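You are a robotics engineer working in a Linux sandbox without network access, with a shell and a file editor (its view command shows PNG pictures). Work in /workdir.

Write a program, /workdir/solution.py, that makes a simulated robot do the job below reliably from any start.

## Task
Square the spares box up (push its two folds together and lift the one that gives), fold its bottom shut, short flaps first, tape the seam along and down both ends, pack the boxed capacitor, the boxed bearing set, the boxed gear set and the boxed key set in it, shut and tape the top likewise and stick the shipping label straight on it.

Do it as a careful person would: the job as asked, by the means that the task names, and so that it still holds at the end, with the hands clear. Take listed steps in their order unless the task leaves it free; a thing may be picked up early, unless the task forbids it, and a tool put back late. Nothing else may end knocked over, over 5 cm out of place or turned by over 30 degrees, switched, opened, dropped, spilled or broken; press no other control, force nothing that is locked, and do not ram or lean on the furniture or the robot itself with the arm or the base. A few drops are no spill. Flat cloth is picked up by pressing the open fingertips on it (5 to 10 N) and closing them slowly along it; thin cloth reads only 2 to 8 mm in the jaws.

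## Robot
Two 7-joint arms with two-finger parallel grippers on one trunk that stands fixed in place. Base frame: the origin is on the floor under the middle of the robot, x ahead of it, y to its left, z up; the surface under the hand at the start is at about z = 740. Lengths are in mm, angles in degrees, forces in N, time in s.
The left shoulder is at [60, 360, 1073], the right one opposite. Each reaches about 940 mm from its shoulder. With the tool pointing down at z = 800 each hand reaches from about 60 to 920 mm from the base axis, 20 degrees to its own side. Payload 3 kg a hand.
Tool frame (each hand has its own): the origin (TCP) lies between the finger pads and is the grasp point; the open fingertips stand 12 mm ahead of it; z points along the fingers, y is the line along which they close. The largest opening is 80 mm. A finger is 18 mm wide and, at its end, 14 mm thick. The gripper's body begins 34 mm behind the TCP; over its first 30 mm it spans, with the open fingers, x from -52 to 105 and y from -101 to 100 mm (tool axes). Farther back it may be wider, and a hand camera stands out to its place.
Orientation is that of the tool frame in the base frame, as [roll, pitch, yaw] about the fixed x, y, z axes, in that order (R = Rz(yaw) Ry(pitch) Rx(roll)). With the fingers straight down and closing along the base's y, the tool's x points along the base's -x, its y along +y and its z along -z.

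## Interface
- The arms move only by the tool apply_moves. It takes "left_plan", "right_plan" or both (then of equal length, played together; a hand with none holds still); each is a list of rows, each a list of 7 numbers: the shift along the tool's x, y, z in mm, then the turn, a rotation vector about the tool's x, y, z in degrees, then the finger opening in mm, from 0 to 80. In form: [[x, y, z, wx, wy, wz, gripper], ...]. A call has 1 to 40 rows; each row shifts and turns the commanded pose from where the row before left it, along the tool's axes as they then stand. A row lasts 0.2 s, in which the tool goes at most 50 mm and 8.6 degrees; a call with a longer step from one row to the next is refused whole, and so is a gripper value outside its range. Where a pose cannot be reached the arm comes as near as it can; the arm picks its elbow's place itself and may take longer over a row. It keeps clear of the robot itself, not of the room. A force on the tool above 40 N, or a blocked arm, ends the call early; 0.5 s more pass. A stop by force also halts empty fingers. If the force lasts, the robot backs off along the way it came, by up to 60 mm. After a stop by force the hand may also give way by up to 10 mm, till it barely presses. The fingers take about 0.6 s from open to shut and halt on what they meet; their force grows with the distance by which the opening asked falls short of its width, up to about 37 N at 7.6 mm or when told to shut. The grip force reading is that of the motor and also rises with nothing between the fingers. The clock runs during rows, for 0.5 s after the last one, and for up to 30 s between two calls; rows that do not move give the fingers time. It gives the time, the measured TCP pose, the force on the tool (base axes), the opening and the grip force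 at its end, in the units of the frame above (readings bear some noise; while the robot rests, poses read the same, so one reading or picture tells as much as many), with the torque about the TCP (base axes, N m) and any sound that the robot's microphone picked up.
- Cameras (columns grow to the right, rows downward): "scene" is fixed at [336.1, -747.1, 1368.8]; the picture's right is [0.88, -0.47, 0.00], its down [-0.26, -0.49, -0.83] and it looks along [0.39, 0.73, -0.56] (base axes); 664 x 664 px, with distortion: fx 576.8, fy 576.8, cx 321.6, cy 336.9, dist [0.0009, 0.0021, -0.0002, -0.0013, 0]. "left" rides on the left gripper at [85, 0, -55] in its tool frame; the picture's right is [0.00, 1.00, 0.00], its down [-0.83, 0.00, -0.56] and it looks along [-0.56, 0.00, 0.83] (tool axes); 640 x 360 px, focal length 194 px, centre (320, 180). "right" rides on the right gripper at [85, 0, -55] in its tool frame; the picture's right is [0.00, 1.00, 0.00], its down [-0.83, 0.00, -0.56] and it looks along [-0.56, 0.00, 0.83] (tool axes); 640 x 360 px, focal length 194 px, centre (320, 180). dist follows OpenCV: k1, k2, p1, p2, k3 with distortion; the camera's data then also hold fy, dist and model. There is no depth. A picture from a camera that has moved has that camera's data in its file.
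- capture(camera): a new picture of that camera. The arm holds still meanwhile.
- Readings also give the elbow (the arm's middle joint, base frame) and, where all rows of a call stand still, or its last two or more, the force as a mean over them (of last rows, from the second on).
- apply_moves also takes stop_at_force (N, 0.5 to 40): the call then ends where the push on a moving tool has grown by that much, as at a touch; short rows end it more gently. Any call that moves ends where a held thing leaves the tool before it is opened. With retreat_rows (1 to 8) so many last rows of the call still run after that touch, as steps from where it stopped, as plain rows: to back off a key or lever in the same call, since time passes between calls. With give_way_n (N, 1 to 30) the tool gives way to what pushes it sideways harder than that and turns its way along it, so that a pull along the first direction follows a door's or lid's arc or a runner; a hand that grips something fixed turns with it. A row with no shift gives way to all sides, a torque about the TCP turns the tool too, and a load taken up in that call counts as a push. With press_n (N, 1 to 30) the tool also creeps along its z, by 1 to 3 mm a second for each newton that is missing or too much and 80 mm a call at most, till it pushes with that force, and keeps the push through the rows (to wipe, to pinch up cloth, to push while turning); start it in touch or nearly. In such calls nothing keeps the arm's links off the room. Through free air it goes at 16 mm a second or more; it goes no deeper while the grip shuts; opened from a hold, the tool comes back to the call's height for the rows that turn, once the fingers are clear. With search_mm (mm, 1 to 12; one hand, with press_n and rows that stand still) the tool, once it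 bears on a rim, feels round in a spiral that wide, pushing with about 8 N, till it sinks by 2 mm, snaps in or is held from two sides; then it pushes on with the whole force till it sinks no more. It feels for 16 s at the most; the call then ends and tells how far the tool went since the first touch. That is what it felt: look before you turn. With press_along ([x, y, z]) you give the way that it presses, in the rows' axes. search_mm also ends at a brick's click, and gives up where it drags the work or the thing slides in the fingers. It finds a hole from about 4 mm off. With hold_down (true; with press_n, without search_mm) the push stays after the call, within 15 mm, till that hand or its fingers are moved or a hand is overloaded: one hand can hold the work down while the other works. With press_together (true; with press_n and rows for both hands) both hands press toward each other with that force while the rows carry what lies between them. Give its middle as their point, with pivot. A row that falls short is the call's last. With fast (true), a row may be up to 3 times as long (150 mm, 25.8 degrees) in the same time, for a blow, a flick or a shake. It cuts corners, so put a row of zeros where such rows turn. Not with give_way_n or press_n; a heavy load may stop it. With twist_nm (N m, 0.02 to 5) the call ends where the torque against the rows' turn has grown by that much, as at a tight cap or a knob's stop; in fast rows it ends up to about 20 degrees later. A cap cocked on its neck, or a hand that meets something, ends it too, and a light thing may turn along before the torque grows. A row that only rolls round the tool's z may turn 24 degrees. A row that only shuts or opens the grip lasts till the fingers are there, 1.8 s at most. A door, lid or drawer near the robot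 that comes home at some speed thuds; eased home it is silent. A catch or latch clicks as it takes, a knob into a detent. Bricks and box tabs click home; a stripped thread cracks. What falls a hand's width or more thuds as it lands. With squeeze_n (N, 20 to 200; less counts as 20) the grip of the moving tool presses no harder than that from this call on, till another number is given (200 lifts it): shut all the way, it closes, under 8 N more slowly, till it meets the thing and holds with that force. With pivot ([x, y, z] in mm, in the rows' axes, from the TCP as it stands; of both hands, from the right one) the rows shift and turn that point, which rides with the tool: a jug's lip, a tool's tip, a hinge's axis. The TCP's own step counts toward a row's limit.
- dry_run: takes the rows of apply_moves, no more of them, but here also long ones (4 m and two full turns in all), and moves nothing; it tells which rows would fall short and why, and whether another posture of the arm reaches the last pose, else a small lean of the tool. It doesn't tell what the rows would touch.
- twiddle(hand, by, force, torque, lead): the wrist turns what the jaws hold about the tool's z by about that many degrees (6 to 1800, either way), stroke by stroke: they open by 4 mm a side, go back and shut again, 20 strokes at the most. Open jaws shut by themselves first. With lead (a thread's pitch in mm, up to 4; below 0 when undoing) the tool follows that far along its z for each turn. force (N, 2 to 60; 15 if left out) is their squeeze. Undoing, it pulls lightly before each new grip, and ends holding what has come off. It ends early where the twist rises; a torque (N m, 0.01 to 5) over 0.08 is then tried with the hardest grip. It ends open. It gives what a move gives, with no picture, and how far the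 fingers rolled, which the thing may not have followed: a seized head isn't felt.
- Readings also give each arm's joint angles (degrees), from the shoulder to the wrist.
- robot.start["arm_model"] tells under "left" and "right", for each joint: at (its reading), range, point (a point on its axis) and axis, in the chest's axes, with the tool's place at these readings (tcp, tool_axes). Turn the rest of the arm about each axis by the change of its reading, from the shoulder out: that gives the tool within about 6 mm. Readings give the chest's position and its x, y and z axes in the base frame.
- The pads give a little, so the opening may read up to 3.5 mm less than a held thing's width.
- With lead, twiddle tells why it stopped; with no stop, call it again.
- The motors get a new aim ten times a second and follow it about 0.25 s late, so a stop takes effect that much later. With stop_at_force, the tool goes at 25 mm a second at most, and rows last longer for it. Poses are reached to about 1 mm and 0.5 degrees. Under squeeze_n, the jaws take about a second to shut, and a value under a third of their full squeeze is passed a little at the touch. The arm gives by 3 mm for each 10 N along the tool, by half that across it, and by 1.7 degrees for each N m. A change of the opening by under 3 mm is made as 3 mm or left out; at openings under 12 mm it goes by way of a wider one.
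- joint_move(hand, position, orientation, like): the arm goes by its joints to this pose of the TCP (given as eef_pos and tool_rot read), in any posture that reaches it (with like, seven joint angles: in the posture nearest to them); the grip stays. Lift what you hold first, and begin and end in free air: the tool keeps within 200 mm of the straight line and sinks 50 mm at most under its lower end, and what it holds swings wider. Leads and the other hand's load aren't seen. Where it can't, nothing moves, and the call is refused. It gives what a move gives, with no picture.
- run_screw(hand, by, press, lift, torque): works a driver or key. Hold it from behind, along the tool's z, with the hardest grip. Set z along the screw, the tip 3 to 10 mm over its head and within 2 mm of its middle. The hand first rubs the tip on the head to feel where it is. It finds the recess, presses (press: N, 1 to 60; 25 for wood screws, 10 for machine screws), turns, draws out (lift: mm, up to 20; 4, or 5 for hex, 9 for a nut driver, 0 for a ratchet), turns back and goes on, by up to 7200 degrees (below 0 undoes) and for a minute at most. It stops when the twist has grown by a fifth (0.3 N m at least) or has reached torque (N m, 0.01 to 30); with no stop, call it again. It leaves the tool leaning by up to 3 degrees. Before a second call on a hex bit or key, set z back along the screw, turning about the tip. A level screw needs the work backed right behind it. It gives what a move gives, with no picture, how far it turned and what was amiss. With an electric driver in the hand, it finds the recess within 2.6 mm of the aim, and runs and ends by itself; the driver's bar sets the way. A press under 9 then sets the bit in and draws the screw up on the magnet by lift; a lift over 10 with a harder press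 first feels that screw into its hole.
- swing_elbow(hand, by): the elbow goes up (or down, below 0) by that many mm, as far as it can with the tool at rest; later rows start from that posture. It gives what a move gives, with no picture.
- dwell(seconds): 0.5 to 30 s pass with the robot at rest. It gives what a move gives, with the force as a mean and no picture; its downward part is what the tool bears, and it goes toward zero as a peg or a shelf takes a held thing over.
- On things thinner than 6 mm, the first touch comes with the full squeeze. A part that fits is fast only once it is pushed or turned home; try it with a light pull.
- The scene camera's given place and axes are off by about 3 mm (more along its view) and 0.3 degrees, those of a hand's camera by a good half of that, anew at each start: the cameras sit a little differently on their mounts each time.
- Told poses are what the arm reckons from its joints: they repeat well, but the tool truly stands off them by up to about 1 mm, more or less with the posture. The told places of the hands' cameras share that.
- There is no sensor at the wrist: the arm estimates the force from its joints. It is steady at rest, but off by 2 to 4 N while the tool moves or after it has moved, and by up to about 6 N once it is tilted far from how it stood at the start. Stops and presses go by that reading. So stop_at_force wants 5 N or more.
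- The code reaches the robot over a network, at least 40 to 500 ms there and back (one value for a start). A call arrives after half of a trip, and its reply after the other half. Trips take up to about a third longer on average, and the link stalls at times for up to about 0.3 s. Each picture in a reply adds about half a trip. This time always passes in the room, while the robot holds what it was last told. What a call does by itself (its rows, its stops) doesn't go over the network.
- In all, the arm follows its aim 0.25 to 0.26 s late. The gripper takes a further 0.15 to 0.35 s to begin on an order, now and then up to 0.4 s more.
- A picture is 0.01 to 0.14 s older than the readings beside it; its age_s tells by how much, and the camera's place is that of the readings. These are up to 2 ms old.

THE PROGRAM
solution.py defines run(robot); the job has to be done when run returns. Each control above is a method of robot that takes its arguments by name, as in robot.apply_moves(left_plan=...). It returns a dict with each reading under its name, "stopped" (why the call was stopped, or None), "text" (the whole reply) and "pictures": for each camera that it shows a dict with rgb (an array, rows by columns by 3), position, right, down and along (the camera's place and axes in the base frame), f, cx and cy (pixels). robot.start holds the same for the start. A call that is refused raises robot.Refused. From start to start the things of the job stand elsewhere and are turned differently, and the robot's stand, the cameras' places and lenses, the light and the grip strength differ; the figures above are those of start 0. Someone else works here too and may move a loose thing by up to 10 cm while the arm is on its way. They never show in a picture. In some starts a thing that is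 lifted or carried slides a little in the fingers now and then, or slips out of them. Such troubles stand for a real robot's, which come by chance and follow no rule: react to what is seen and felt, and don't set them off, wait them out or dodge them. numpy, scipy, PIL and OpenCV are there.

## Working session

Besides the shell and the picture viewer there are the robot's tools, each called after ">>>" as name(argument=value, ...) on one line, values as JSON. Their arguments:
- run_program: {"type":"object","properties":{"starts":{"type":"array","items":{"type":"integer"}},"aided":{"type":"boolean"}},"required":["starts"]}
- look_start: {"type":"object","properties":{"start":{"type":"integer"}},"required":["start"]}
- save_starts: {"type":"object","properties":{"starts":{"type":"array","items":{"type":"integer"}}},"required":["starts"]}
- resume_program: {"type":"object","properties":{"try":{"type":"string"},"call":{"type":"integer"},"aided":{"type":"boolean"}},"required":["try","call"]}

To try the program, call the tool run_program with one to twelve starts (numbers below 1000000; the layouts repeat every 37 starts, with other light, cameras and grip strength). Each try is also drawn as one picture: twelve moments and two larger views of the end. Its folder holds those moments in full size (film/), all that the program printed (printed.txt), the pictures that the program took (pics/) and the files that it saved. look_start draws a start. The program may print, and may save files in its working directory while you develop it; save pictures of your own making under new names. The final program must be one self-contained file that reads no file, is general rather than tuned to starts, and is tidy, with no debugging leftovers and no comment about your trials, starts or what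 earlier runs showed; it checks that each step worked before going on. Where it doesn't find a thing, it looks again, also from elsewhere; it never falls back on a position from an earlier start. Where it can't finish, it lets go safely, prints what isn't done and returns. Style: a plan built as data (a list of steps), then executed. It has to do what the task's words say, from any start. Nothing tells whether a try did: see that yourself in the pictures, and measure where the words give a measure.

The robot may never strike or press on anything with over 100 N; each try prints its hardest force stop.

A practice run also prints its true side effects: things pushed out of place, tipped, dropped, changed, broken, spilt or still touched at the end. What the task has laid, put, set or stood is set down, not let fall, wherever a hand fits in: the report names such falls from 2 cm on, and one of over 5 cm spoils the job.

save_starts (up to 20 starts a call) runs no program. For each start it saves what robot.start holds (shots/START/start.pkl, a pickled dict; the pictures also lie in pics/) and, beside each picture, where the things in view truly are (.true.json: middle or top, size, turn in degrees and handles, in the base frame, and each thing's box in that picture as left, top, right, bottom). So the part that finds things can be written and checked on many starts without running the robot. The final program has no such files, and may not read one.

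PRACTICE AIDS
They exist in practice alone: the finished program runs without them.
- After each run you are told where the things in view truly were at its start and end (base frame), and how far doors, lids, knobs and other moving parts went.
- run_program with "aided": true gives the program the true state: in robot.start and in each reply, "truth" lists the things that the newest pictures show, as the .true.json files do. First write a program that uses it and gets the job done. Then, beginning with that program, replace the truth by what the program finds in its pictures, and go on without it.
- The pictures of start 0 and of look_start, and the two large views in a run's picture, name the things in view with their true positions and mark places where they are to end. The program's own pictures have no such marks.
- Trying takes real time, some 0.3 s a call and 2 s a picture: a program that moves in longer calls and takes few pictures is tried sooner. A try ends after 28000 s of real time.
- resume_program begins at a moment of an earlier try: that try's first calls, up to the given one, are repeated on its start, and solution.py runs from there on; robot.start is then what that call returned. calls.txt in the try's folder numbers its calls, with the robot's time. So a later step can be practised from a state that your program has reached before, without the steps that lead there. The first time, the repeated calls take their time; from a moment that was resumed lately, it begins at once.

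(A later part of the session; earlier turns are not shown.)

```bash
cd /workdir && ls -la . src dev | head -100 && wc -l src/*.py
```

```text
.:
total 116
drwxr-xr-x  9 agent agent  4096 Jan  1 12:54 .
drwxr-xr-x 22 root  root   4096 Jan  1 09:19 ..
drwxr-xr-x  3 agent agent  4096 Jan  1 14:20 dev
drwxr-xr-x  2 agent agent  4096 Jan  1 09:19 pics
drwxr-xr-x 50 agent agent  4096 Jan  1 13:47 runs
drwxr-xr-x 39 agent agent  4096 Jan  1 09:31 shots
-rw-r--r--  1 agent agent 70267 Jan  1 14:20 solution.py
drwxr-xr-x  2 agent agent  4096 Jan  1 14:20 src
drwxr-xr-x  3 agent agent  4096 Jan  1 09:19 start0
drwxr-xr-x  2 agent agent  4096 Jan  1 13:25 v

dev:
total 76
drwxr-xr-x 3 agent agent 4096 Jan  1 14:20 .
drwxr-xr-x 9 agent agent 4096 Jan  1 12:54 ..
drwxr-xr-x 2 agent agent 4096 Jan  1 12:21 __pycache__
-rwxr-xr-x 1 agent agent  653 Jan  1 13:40 build.sh
-rw-r--r-- 1 agent agent  382 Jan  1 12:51 data.py
-rw-r--r-- 1 agent agent  266 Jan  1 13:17 ed.py
-rw-r--r-- 1 agent agent 1674 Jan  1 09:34 geo.py
-rw-r--r-- 1 agent agent 4430 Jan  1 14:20 harness.py
-rw-r--r-- 1 agent agent 2193 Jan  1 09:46 kin.py
-rw-r--r-- 1 agent agent  613 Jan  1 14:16 layout.py
-rw-r--r-- 1 agent agent 4120 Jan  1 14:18 layouts.pkl
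-rw-r--r-- 1 agent agent 5442 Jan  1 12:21 lib.py
-rwxr-xr-x 1 agent agent  347 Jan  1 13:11 log.sh
-rw-r--r-- 1 agent agent  532 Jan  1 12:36 show.py
-rw-r--r-- 1 agent agent 1642 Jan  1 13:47 vis.py
-rw-r--r-- 1 agent agent  604 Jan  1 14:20 x.py

src:
total 88
drwxr-xr-x 2 agent agent  4096 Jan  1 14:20 .
drwxr-xr-x 9 agent agent  4096 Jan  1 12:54 ..
-rw-r--r-- 1 agent agent  5549 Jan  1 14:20 10_head.py
-rw-r--r-- 1 agent agent  3247 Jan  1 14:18 20_shapes.py
-rw-r--r-- 1 agent agent 10327 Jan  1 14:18 30_vision.py
-rw-r--r-- 1 agent agent  9514 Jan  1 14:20 40_arms.py
-rw-r--r-- 1 agent agent  7823 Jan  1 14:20 50_scene.py
-rw-r--r-- 1 agent agent  9579 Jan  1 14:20 60_box.py
-rw-r--r-- 1 agent agent  9811 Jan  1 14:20 70_flaps.py
-rw-r--r-- 1 agent agent  3926 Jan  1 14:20 80_pack.py
-rw-r--r-- 1 agent agent  3314 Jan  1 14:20 85_label.py
-rw-r--r-- 1 agent agent  2102 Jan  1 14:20 90_plan.py
  176 src/10_head.py
   78 src/20_shapes.py
  203 src/30_vision.py
  185 src/40_arms.py
  169 src/50_scene.py
  213 src/60_box.py
  224 src/70_flaps.py
   93 src/80_pack.py
   72 src/85_label.py
   65 src/90_plan.py
 1478 total
```

```bash
cd /workdir && cat src/10_head.py src/20_shapes.py src/30_vision.py
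```

```text
"""Set up a folding box, pack four boxed parts in it, tape it shut and label it.

The job is the list PLAN at the end of this file. Every step looks before it acts, checks its
result and is tried again if the check fails. Lengths are in mm, angles in degrees.
"""
from dataclasses import astuple, dataclass, replace
from functools import partial
from itertools import product

import cv2
import numpy as np
from scipy.ndimage import map_coordinates
from scipy.optimize import least_squares
from scipy.spatial.transform import Rotation

X, Y, Z = np.eye(3)
HANDS = ("left", "right")
SIDE = {"left": 1, "right": -1}
TABLE = 740.0
TIP = 12.0                      # the fingertips stand this far ahead of the TCP
CLEAR = 320.0                   # at this height above the table a hand passes over everything
SHOULDER = {hand: np.array([60.0, 360.0 * SIDE[hand]]) for hand in HANDS}
PARK = {hand: np.array([440.0, 330.0 * SIDE[hand], 1100.0]) for hand in HANDS}

# The box: half sizes to the inner faces, and heights above the middle of its walls.
HALF_LONG, HALF_WIDE, CARD = 110.0, 75.0, 3.5
LONG_HINGE, SHORT_HINGE, FLAP = 50.5, 47.0, 77.0
LID = 52.5                      # outer face of shut flaps
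REACH_OF_FLAPS = LONG_HINGE + FLAP
HALF_FLAT = HALF_LONG + HALF_WIDE

# The tape gun, lying on its side: along it from its middle, and to its left.
GUN_GRIP, GUN_ROLLER, GUN_HUB = (-36.0, -18.0), (142.0, -52.0), (36.0, 9.0)
GUN_HANDLE_WIDTH, GUN_GRIP_HEIGHT, ROLLER = 22.0, 28.0, 12.5

LABEL_LONG, LABEL_WIDE, LABEL_HEIGHT = 114.0, 76.0, 75.0
LABEL_ACROSS = -32.0            # the label goes on the front flap, as the leaflet shows
BOARD_SIZE = (200.0, 220.0, 12.0)
PACKING_YAW = -30.0

# Colours as log(red / green) and log(blue / green), with the grey of the hand at zero.
COLOUR = {
    "grey": (0.0, 0.0), "table": (-0.13, -0.02), "card": (0.17, -0.27), "tape": (0.42, -0.78),
    "red": (1.0, -0.1), "blue": (-0.42, 0.41), "green": (-0.56, -0.47), "orange": (0.65, -0.82),
    "slate": (-0.1, 0.24),
}


@dataclass(frozen=True)
class Part:
    """A boxed part, and the quarter of the box's floor that it goes to."""
    name: str
    colour: str
    size: tuple
    along: int
    across: int


PARTS = (
    Part("capacitor", "blue", (62, 42, 30), 1, 1),
    Part("bearing set", "green", (52, 40, 28), 1, -1),
    Part("gear set", "orange", (66, 48, 34), -1, 1),
    Part("key set", "red", (58, 36, 26), -1, -1),
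)


class Trouble(Exception):
    """A step did not go as it should."""


class Refusal(Trouble):
    """The robot would not make a move."""


# ---------------------------------------------------------------------------- geometry

def sin(degrees):
    return np.sin(np.radians(degrees))


def cos(degrees):
    return np.cos(np.radians(degrees))


def unit(vector):
    return vector / np.linalg.norm(vector, axis=-1, keepdims=True)


def wrap(degrees, period=360.0):
    return (degrees + period / 2) % period - period / 2


def ramp(value, low, high):
    return np.clip((value - low) / (high - low), 0.0, 1.0)


def turn(axis, degrees):
    return Rotation.from_rotvec(unit(axis) * degrees, degrees=True).as_matrix()


def steps(start, end, size):
    """Even values from start to end, at most size apart."""
    return np.linspace(start, end, int(abs(end - start) / size) + 2)


def tool(fingers, camera):
    """Tool axes with the fingers along one direction and the camera toward the other."""
    z = unit(fingers)
    x = unit(camera - z * (camera @ z))
    return np.column_stack([x, np.cross(z, x), z])


def leaning(toward, degrees):
    """Direction of the fingers of an upright hand whose wrist leans toward one side."""
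    return -Z * cos(degrees) - toward * sin(degrees)


def tips_at(point, fingers, camera, opening=None):
    """The waypoint that puts the fingertips at a point."""
    axes = tool(fingers, camera)
    return point - TIP * axes[:, 2], axes, opening


def shifted(waypoint, by=0.0, opening=None):
    return waypoint[0] + by, waypoint[1], opening


def raised(waypoint, height=CLEAR):
    """A waypoint, lifted to a height above the table if it is lower."""
    return shifted(waypoint, Z * max(0.0, TABLE + height - waypoint[0][2]), waypoint[2])


def parked(hand):
    return PARK[hand], tool(-Z, SIDE[hand] * Y), None


@dataclass(frozen=True)
class Frame:
    """A place on the table with a heading; u points along it and v to its left."""
    x: float
    y: float
    yaw: float

    @property
    def u(self):
        return np.array([cos(self.yaw), sin(self.yaw), 0.0])

    @property
    def v(self):
        return np.cross(Z, self.u)

    def at(self, along=0.0, across=0.0, up=0.0):
        return np.array([self.x, self.y, TABLE + up]) + self.u * along + self.v * across

    def place(self, points):
        return self.at() + np.asarray(points, float) @ np.array([self.u, self.v, Z])

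    def local(self, points):
        return (points - self.at()) @ np.array([self.u, self.v, Z]).T

    def moved(self, along=0.0, across=0.0, by=0.0):
        x, y, _ = self.at(along, across)
        return Frame(x, y, self.yaw + by)

    def facing(self, yaw, period=180.0):
        """The same place, with the equivalent heading that is nearest to yaw."""
        return replace(self, yaw=yaw + wrap(self.yaw - yaw, period))

    def toward(self, other, share):
        a, b = np.array([self.x, self.y, self.yaw]), np.array([other.x, other.y, other.yaw])
        return Frame(*(a + (b - a) * share))

    def distance(self, other):
        return np.hypot(self.x - other.x, self.y - other.y)


# ---------------------------------------------------------------------------- shapes
# A shape is a list of convex polygons in a Frame's axes, with heights above the table.

def rectangle(length, width, height, along=0.0, across=0.0):
    corners = np.array([(-1, -1), (1, -1), (1, 1), (-1, 1)]) * (length / 2, width / 2)
    return np.column_stack([corners + (along, across), np.full(4, height)])


def border(length, width, along=0.0, across=0.0):
    """Points all round an oblong on the table."""
    corners = rectangle(length, width, 0, along, across)
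    return np.linspace(corners, np.roll(corners, 1, axis=0), 12).reshape(-1, 3)


def disc(centre, radius, height):
    angles = np.arange(0, 360, 20)
    return np.column_stack([centre[0] + radius * cos(angles), centre[1] + radius * sin(angles),
                            np.full(len(angles), height)])


def cuboid(length, width, low, high, along=0.0, across=0.0):
    foot, top = (rectangle(length, width, z, along, across) for z in (low, high))
    return [foot, top] + [np.array([foot[i - 1], foot[i], top[i], top[i - 1]]) for i in range(4)]


@dataclass(frozen=True)
class Form:
    """The angle between the box's walls, and how far its upper flaps are folded in.

    right is the long flap at -v, and left that at +v.
    """
    corner: float = 90.0
    short: float = 0.0
    right: float = 0.0
    left: float = 0.0


def tube(form, lower):
    """The box about its own middle, with z along its folds and its lower flaps at an angle."""
    long = X * (2 * HALF_LONG + CARD)
    short = (X * cos(form.corner) + Y * sin(form.corner)) * (2 * HALF_WIDE + CARD)
    folds = [(a * long + b * short) / 2 for a, b in ((-1, -1), (1, -1), (1, 1), (-1, 1))]
    shape = []
    for i, upper in enumerate((form.short, form.right, form.short, form.left)):
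        along = unit(folds[i] - folds[i - 1])
        inward, hinge = np.cross(Z, along), LONG_HINGE if i % 2 else SHORT_HINGE
        a, b = (fold - inward * CARD / 2 for fold in (folds[i - 1] - along, folds[i] + along))
        shape.append(np.array([a - Z * hinge, b - Z * hinge, b + Z * hinge, a + Z * hinge]))
        a, b = a + along * CARD, b - along * CARD
        for end, angle in ((Z, upper), (-Z, lower)):
            flap = (end * cos(angle) + inward * sin(angle)) * (FLAP - 1)
            shape.append(np.array([a, b, b + flap, a + flap]) + end * hinge)
    return shape


@dataclass(frozen=True)
class Stance:
    """How the opened box rests: its roll about u, and the angle of the flaps that are not watched."""
    roll: float
    lower: float

    def mid(self, form):
        """Height of the middle of its walls."""
        if self.roll:
            return (HALF_WIDE + CARD / 2) * sin(form.corner) + CARD / 2
        return LID if self.lower else REACH_OF_FLAPS - 1.5

    def shape(self, form):
        return [polygon @ turn(X, self.roll).T + Z * self.mid(form) for polygon in tube(form, self.lower)]


LYING, BOTTOM_UP, UPRIGHT = Stance(90, 0), Stance(0, 0), Stance(0, 90)
FLAT_BOX = cuboid(370, 2 * REACH_OF_FLAPS, 1, 9)
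BOARD = cuboid(*BOARD_SIZE[:2], 0, BOARD_SIZE[2])
LABEL = [rectangle(LABEL_LONG, LABEL_WIDE, LABEL_HEIGHT)]
GUN_RED = cuboid(129, 20, 16, 44, -88, -17.5) + [disc(GUN_HUB, 36.3, 54.5)]


# ---------------------------------------------------------------------------- seeing

def chroma(rgb):
    rgb = rgb + 4.0
    return np.log(rgb[..., [0, 2]] / rgb[..., 1:2])


def hand_grey(picture):
    """Colour cast of a hand camera, read off the hand's body at the picture's lower edge."""
    return chroma(np.median(picture["rgb"][350:358, 200:440].reshape(-1, 3), axis=0))


class View:
    """A hand camera's picture, as maps that tell how much each pixel looks like something."""

    def __init__(self, picture, grey, opening):
        self.eye = np.array(picture["position"], float)
        self.axes = np.array([picture[key] for key in ("right", "down", "along")], float)
        self.focal, self.centre = picture["f"], np.array([picture["cx"], picture["cy"]], float)
        rgb = cv2.GaussianBlur(picture["rgb"].astype(np.float32), (0, 0), 0.6)
        self.chroma = (chroma(rgb) - grey).astype(np.float32)
        self.warmth = self.chroma[..., 0] - self.chroma[..., 1]
        self.light = np.log(rgb.mean(axis=2) + 4.0)
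        rows, columns = np.indices(self.light.shape)
        off = np.abs(columns - self.centre[0]) - 0.95 * opening
        self.hidden = (rows > 340) | ((rows > 228) & (off > -10) & (off < 45 + (rows - 228)))
        self.hidden[[0, -1]] = self.hidden[:, [0, -1]] = True

    def pixels(self, points):
        local = (points - self.eye) @ self.axes.T
        return self.centre + self.focal * local[..., :2] / np.maximum(local[..., 2:], 1.0)

    def points(self, pixels, height):
        """Where the rays through some pixels meet the level plane at a height above the table."""
        rays = (pixels - self.centre) / self.focal @ self.axes[:2] + self.axes[2]
        return self.eye + rays * (TABLE + height - self.eye[2]) / np.minimum(rays[..., 2:], -1e-3)

    def read(self, image, points):
        """Values of a map at a table of points; NaN where they are out of sight."""
        where = self.pixels(points).astype(np.float32)
        image = np.where(self.hidden, np.nan, image).astype(np.float32)
        return cv2.remap(image, where, None, cv2.INTER_LINEAR, borderValue=np.nan)

    def like(self, colours, others):
        near, far = (np.min([np.linalg.norm(self.chroma - COLOUR[name], axis=2) for name in names], axis=0)
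                     for names in (colours, others))
        return ramp(far / (near + far + 1e-6), 0.25, 0.75)

    def only(self, colour):
        return self.like([colour], [name for name in COLOUR if name != colour])

    def card(self):
        return ramp(self.warmth, 0.06, 0.36) - ramp(self.warmth, 0.75, 1.0)

    def red(self):
        return self.like(["red"], ["table", "card", "tape", "orange"])

    def paper(self):
        """White paper, with the gaps of its print closed."""
        white = self.only("grey") * ramp(self.light - np.percentile(self.light, 99), -1.4, -1.0)
        return cv2.morphologyEx(white.astype(np.float32), cv2.MORPH_CLOSE, np.ones((5, 5)))

    def carton(self, colour):
        """Patches of a colour, together with the white labels that they bear."""
        coloured = self.only(colour)
        both = cv2.morphologyEx(np.maximum(coloured, self.paper()).astype(np.float32), cv2.MORPH_CLOSE, np.ones((4, 4)))
        _, patches = cv2.connectedComponents((both > 0.5).astype(np.uint8), connectivity=4)
        share = np.bincount(patches.ravel(), coloured.ravel() > 0.6) / np.bincount(patches.ravel())
        return both * cv2.dilate((share > 0.08)[patches].astype(np.uint8), np.ones((3, 3)))


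def edge_points(shape, spacing):
    """Points along all edges of a shape, and the directions of these edges."""
    starts = np.vstack(shape)
    edges = np.vstack([np.roll(polygon, 1, axis=0) for polygon in shape]) - starts
    counts = np.ceil(np.linalg.norm(edges, axis=1) / spacing).astype(int)
    shares = np.concatenate([(np.arange(count) + 0.5) / count for count in counts])
    starts, edges = np.repeat(starts, counts, axis=0), np.repeat(edges, counts, axis=0)
    return starts + edges * shares[:, None], edges


def outline(view, shape, frame, spacing):
    """Which edge points of a shape a view sees on its outline, and the way inward from them."""
    cover = np.zeros(view.light.shape, np.uint8)
    for polygon in shape:
        corners = view.pixels(frame.place(polygon)).clip(-2e3, 2e3)
        cv2.fillConvexPoly(cover, np.round(corners * 16).astype(np.int32), 1, shift=4)
    points, edges = edge_points(shape, spacing)
    rays = points - frame.local(view.eye)
    normals = unit(np.cross(edges, rays) + 1e-9)
    probe = normals * 2.0 * np.linalg.norm(rays, axis=1, keepdims=True) / view.focal
    ahead, behind = view.read(cover, frame.place([points + probe, points - probe]))
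    keep = np.abs(ahead - behind) > 0.6
    return keep, normals[keep] * np.sign(ahead - behind)[keep, None]


def contrast(view, image, pairs, poses):
    """For each pose (x, y, yaw), the summed fall of a map from inner to outer points."""
    sums = []
    for chunk in np.array_split(poses, len(poses) // 4000 + 1):
        x, y, c, s = chunk[:, :1], chunk[:, 1:2], cos(chunk[:, 2:]), sin(chunk[:, 2:])
        inner, outer = (view.read(image, np.stack(np.broadcast_arrays(
            x + c * a - s * b, y + s * a + c * b, TABLE + z), axis=-1)) for a, b, z in pairs.transpose(0, 2, 1))
        sums.append(np.nansum(np.clip(inner - outer, -1, 1), axis=1))
    return np.concatenate(sums)


def fit(evidence, shape, guess, reach=(20, 20), swing=10, coarse=6.0):
    """Find a shape by its outline, within reach of a guess and turned by swing at most.

    evidence is a list of (view, map). Returns the frame and the share of the outline that fits.
    """
    radius = max(np.hypot(*polygon[:, :2].T).max() for polygon in shape)
    pitch = coarse
    while True:
        angle = np.degrees(pitch / radius)
        ranges = [np.arange(-(span // size), span // size + 1) * size
                  for span, size in zip((*reach, swing), (pitch, pitch, angle))]
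        poses = np.stack(np.meshgrid(*ranges), axis=-1).reshape(-1, 3) + (guess.x, guess.y, guess.yaw)
        total, count = np.zeros(len(poses)), 0
        for view, image in evidence:
            pixel = np.linalg.norm(guess.at() - view.eye) / view.focal
            spacing = radius / (6 if pitch == coarse else 16)
            keep, inward = outline(view, shape, guess, spacing)
            if keep.any():
                points, gap = edge_points(shape, spacing)[0][keep], inward * max(pitch, 2 * pixel)
                total += contrast(view, image, np.stack([points + gap, points - gap]), poses)
                count += keep.sum()
        if count < 8:
            return guess, 0.0
        guess, quality = Frame(*poses[total.argmax()]), total.max() / count
        if pitch < 2.5:
            return guess, quality
        reach, swing, pitch = (1.6 * pitch, 1.6 * pitch), 1.6 * angle, pitch / 2


def edge_distance(image):
    """For each pixel of a map, how many pixels it lies inside (or, below zero, outside) its patches."""
    mask = (cv2.resize(image, None, fx=2, fy=2) > 0.5).astype(np.uint8)
    inside, outside = (cv2.distanceTransform(part, cv2.DIST_L2, 5) for part in (mask, 1 - mask))
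    return cv2.resize(inside - outside - (mask - 0.5), None, fx=0.5, fy=0.5, interpolation=cv2.INTER_AREA) / 2


def refine(evidence, shape_of, frame, angles=(), spacing=9.0):
    """Settle a frame, and the angles that its shape depends on, on the edges in some maps.

    Returns both, and the share of the outline that then lies on an edge.
    """
    fields = [(view, edge_distance(image)) for view, image in evidence]
    first = values = np.array([*astuple(frame), *angles])

    def misses(values):
        points = Frame(*values[:3]).place(edge_points(shape_of(*values[3:]), spacing)[0])
        return np.concatenate([map_coordinates(field, view.pixels(points[keep]).T[::-1], order=1, mode="nearest")
                               for (view, field), keep in zip(fields, keeps)] + [(values - first) / 25])

    for _ in range(2):
        keeps = [outline(view, shape_of(*values[3:]), Frame(*values[:3]), spacing)[0] for view, _ in fields]
        values = least_squares(misses, values, loss="cauchy", f_scale=1.5, max_nfev=15, bounds=(first - 45, first + 45),
                               diff_step=0.1 / np.maximum(np.abs(values), 1e-3)).x
    return Frame(*values[:3]), values[3:], np.mean(np.exp(-(misses(values) / 2.5) ** 2))


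def match(evidence, stance, form, guess, reach, swing, coarse):
    """Place, form and quality of the opened box, starting from a guess of both."""
    frame, _ = fit(evidence, stance.shape(form), guess, (reach, reach), swing, coarse)
    frame, angles, quality = refine(evidence, lambda *angles: stance.shape(Form(*angles)), frame, astuple(form))
    return frame, Form(*angles), quality


def table_edge(view):
    """x of the table's front edge."""
    xs, ys = np.arange(250.0, 650.0, 2.0), view.eye[1] + np.arange(-300.0, 300.0, 10.0)
    grid = np.stack(np.broadcast_arrays(xs[:, None], ys, TABLE), axis=-1)
    seen = np.nan_to_num(view.read(view.only("table"), grid)).mean(axis=1)
    return xs[np.argmax(seen > 0.5 * seen.max())]


def slot_side(views, frame):
    """Above zero if the slots between the upper flaps of the flat box lie toward -u."""
    across = np.r_[-118:-60:4, 62:120:4]
    depth = np.zeros(2)
    for view in views:
        for i, side in enumerate((-1, 1)):
            grid = np.array([[frame.at(side * along, b, 9) for b in across] for along in range(23, 48)])
            light = view.read(view.light, grid)
            dips = np.median(light, axis=0) - light.min(axis=0)
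            depth[i] += np.nansum(dips)
    return depth[0] - depth[1]


def blobs(view, image, height, least):
    """Places and areas (mm²) of the patches of a map, largest first, at a height above the table."""
    mask = ((image > 0.6) & ~view.hidden).astype(np.uint8)
    _, _, stats, centres = cv2.connectedComponentsWithStats(mask)
    found = []
    for pixels, point in zip(stats[1:, cv2.CC_STAT_AREA], view.points(centres[1:], height)):
        area = pixels * ((point - view.eye) @ view.axes[2] / view.focal) ** 2
        if area > least and pixels > 8:
            found.append((area, point))
    return [point for _, point in sorted(found, key=lambda blob: -blob[0])]
```

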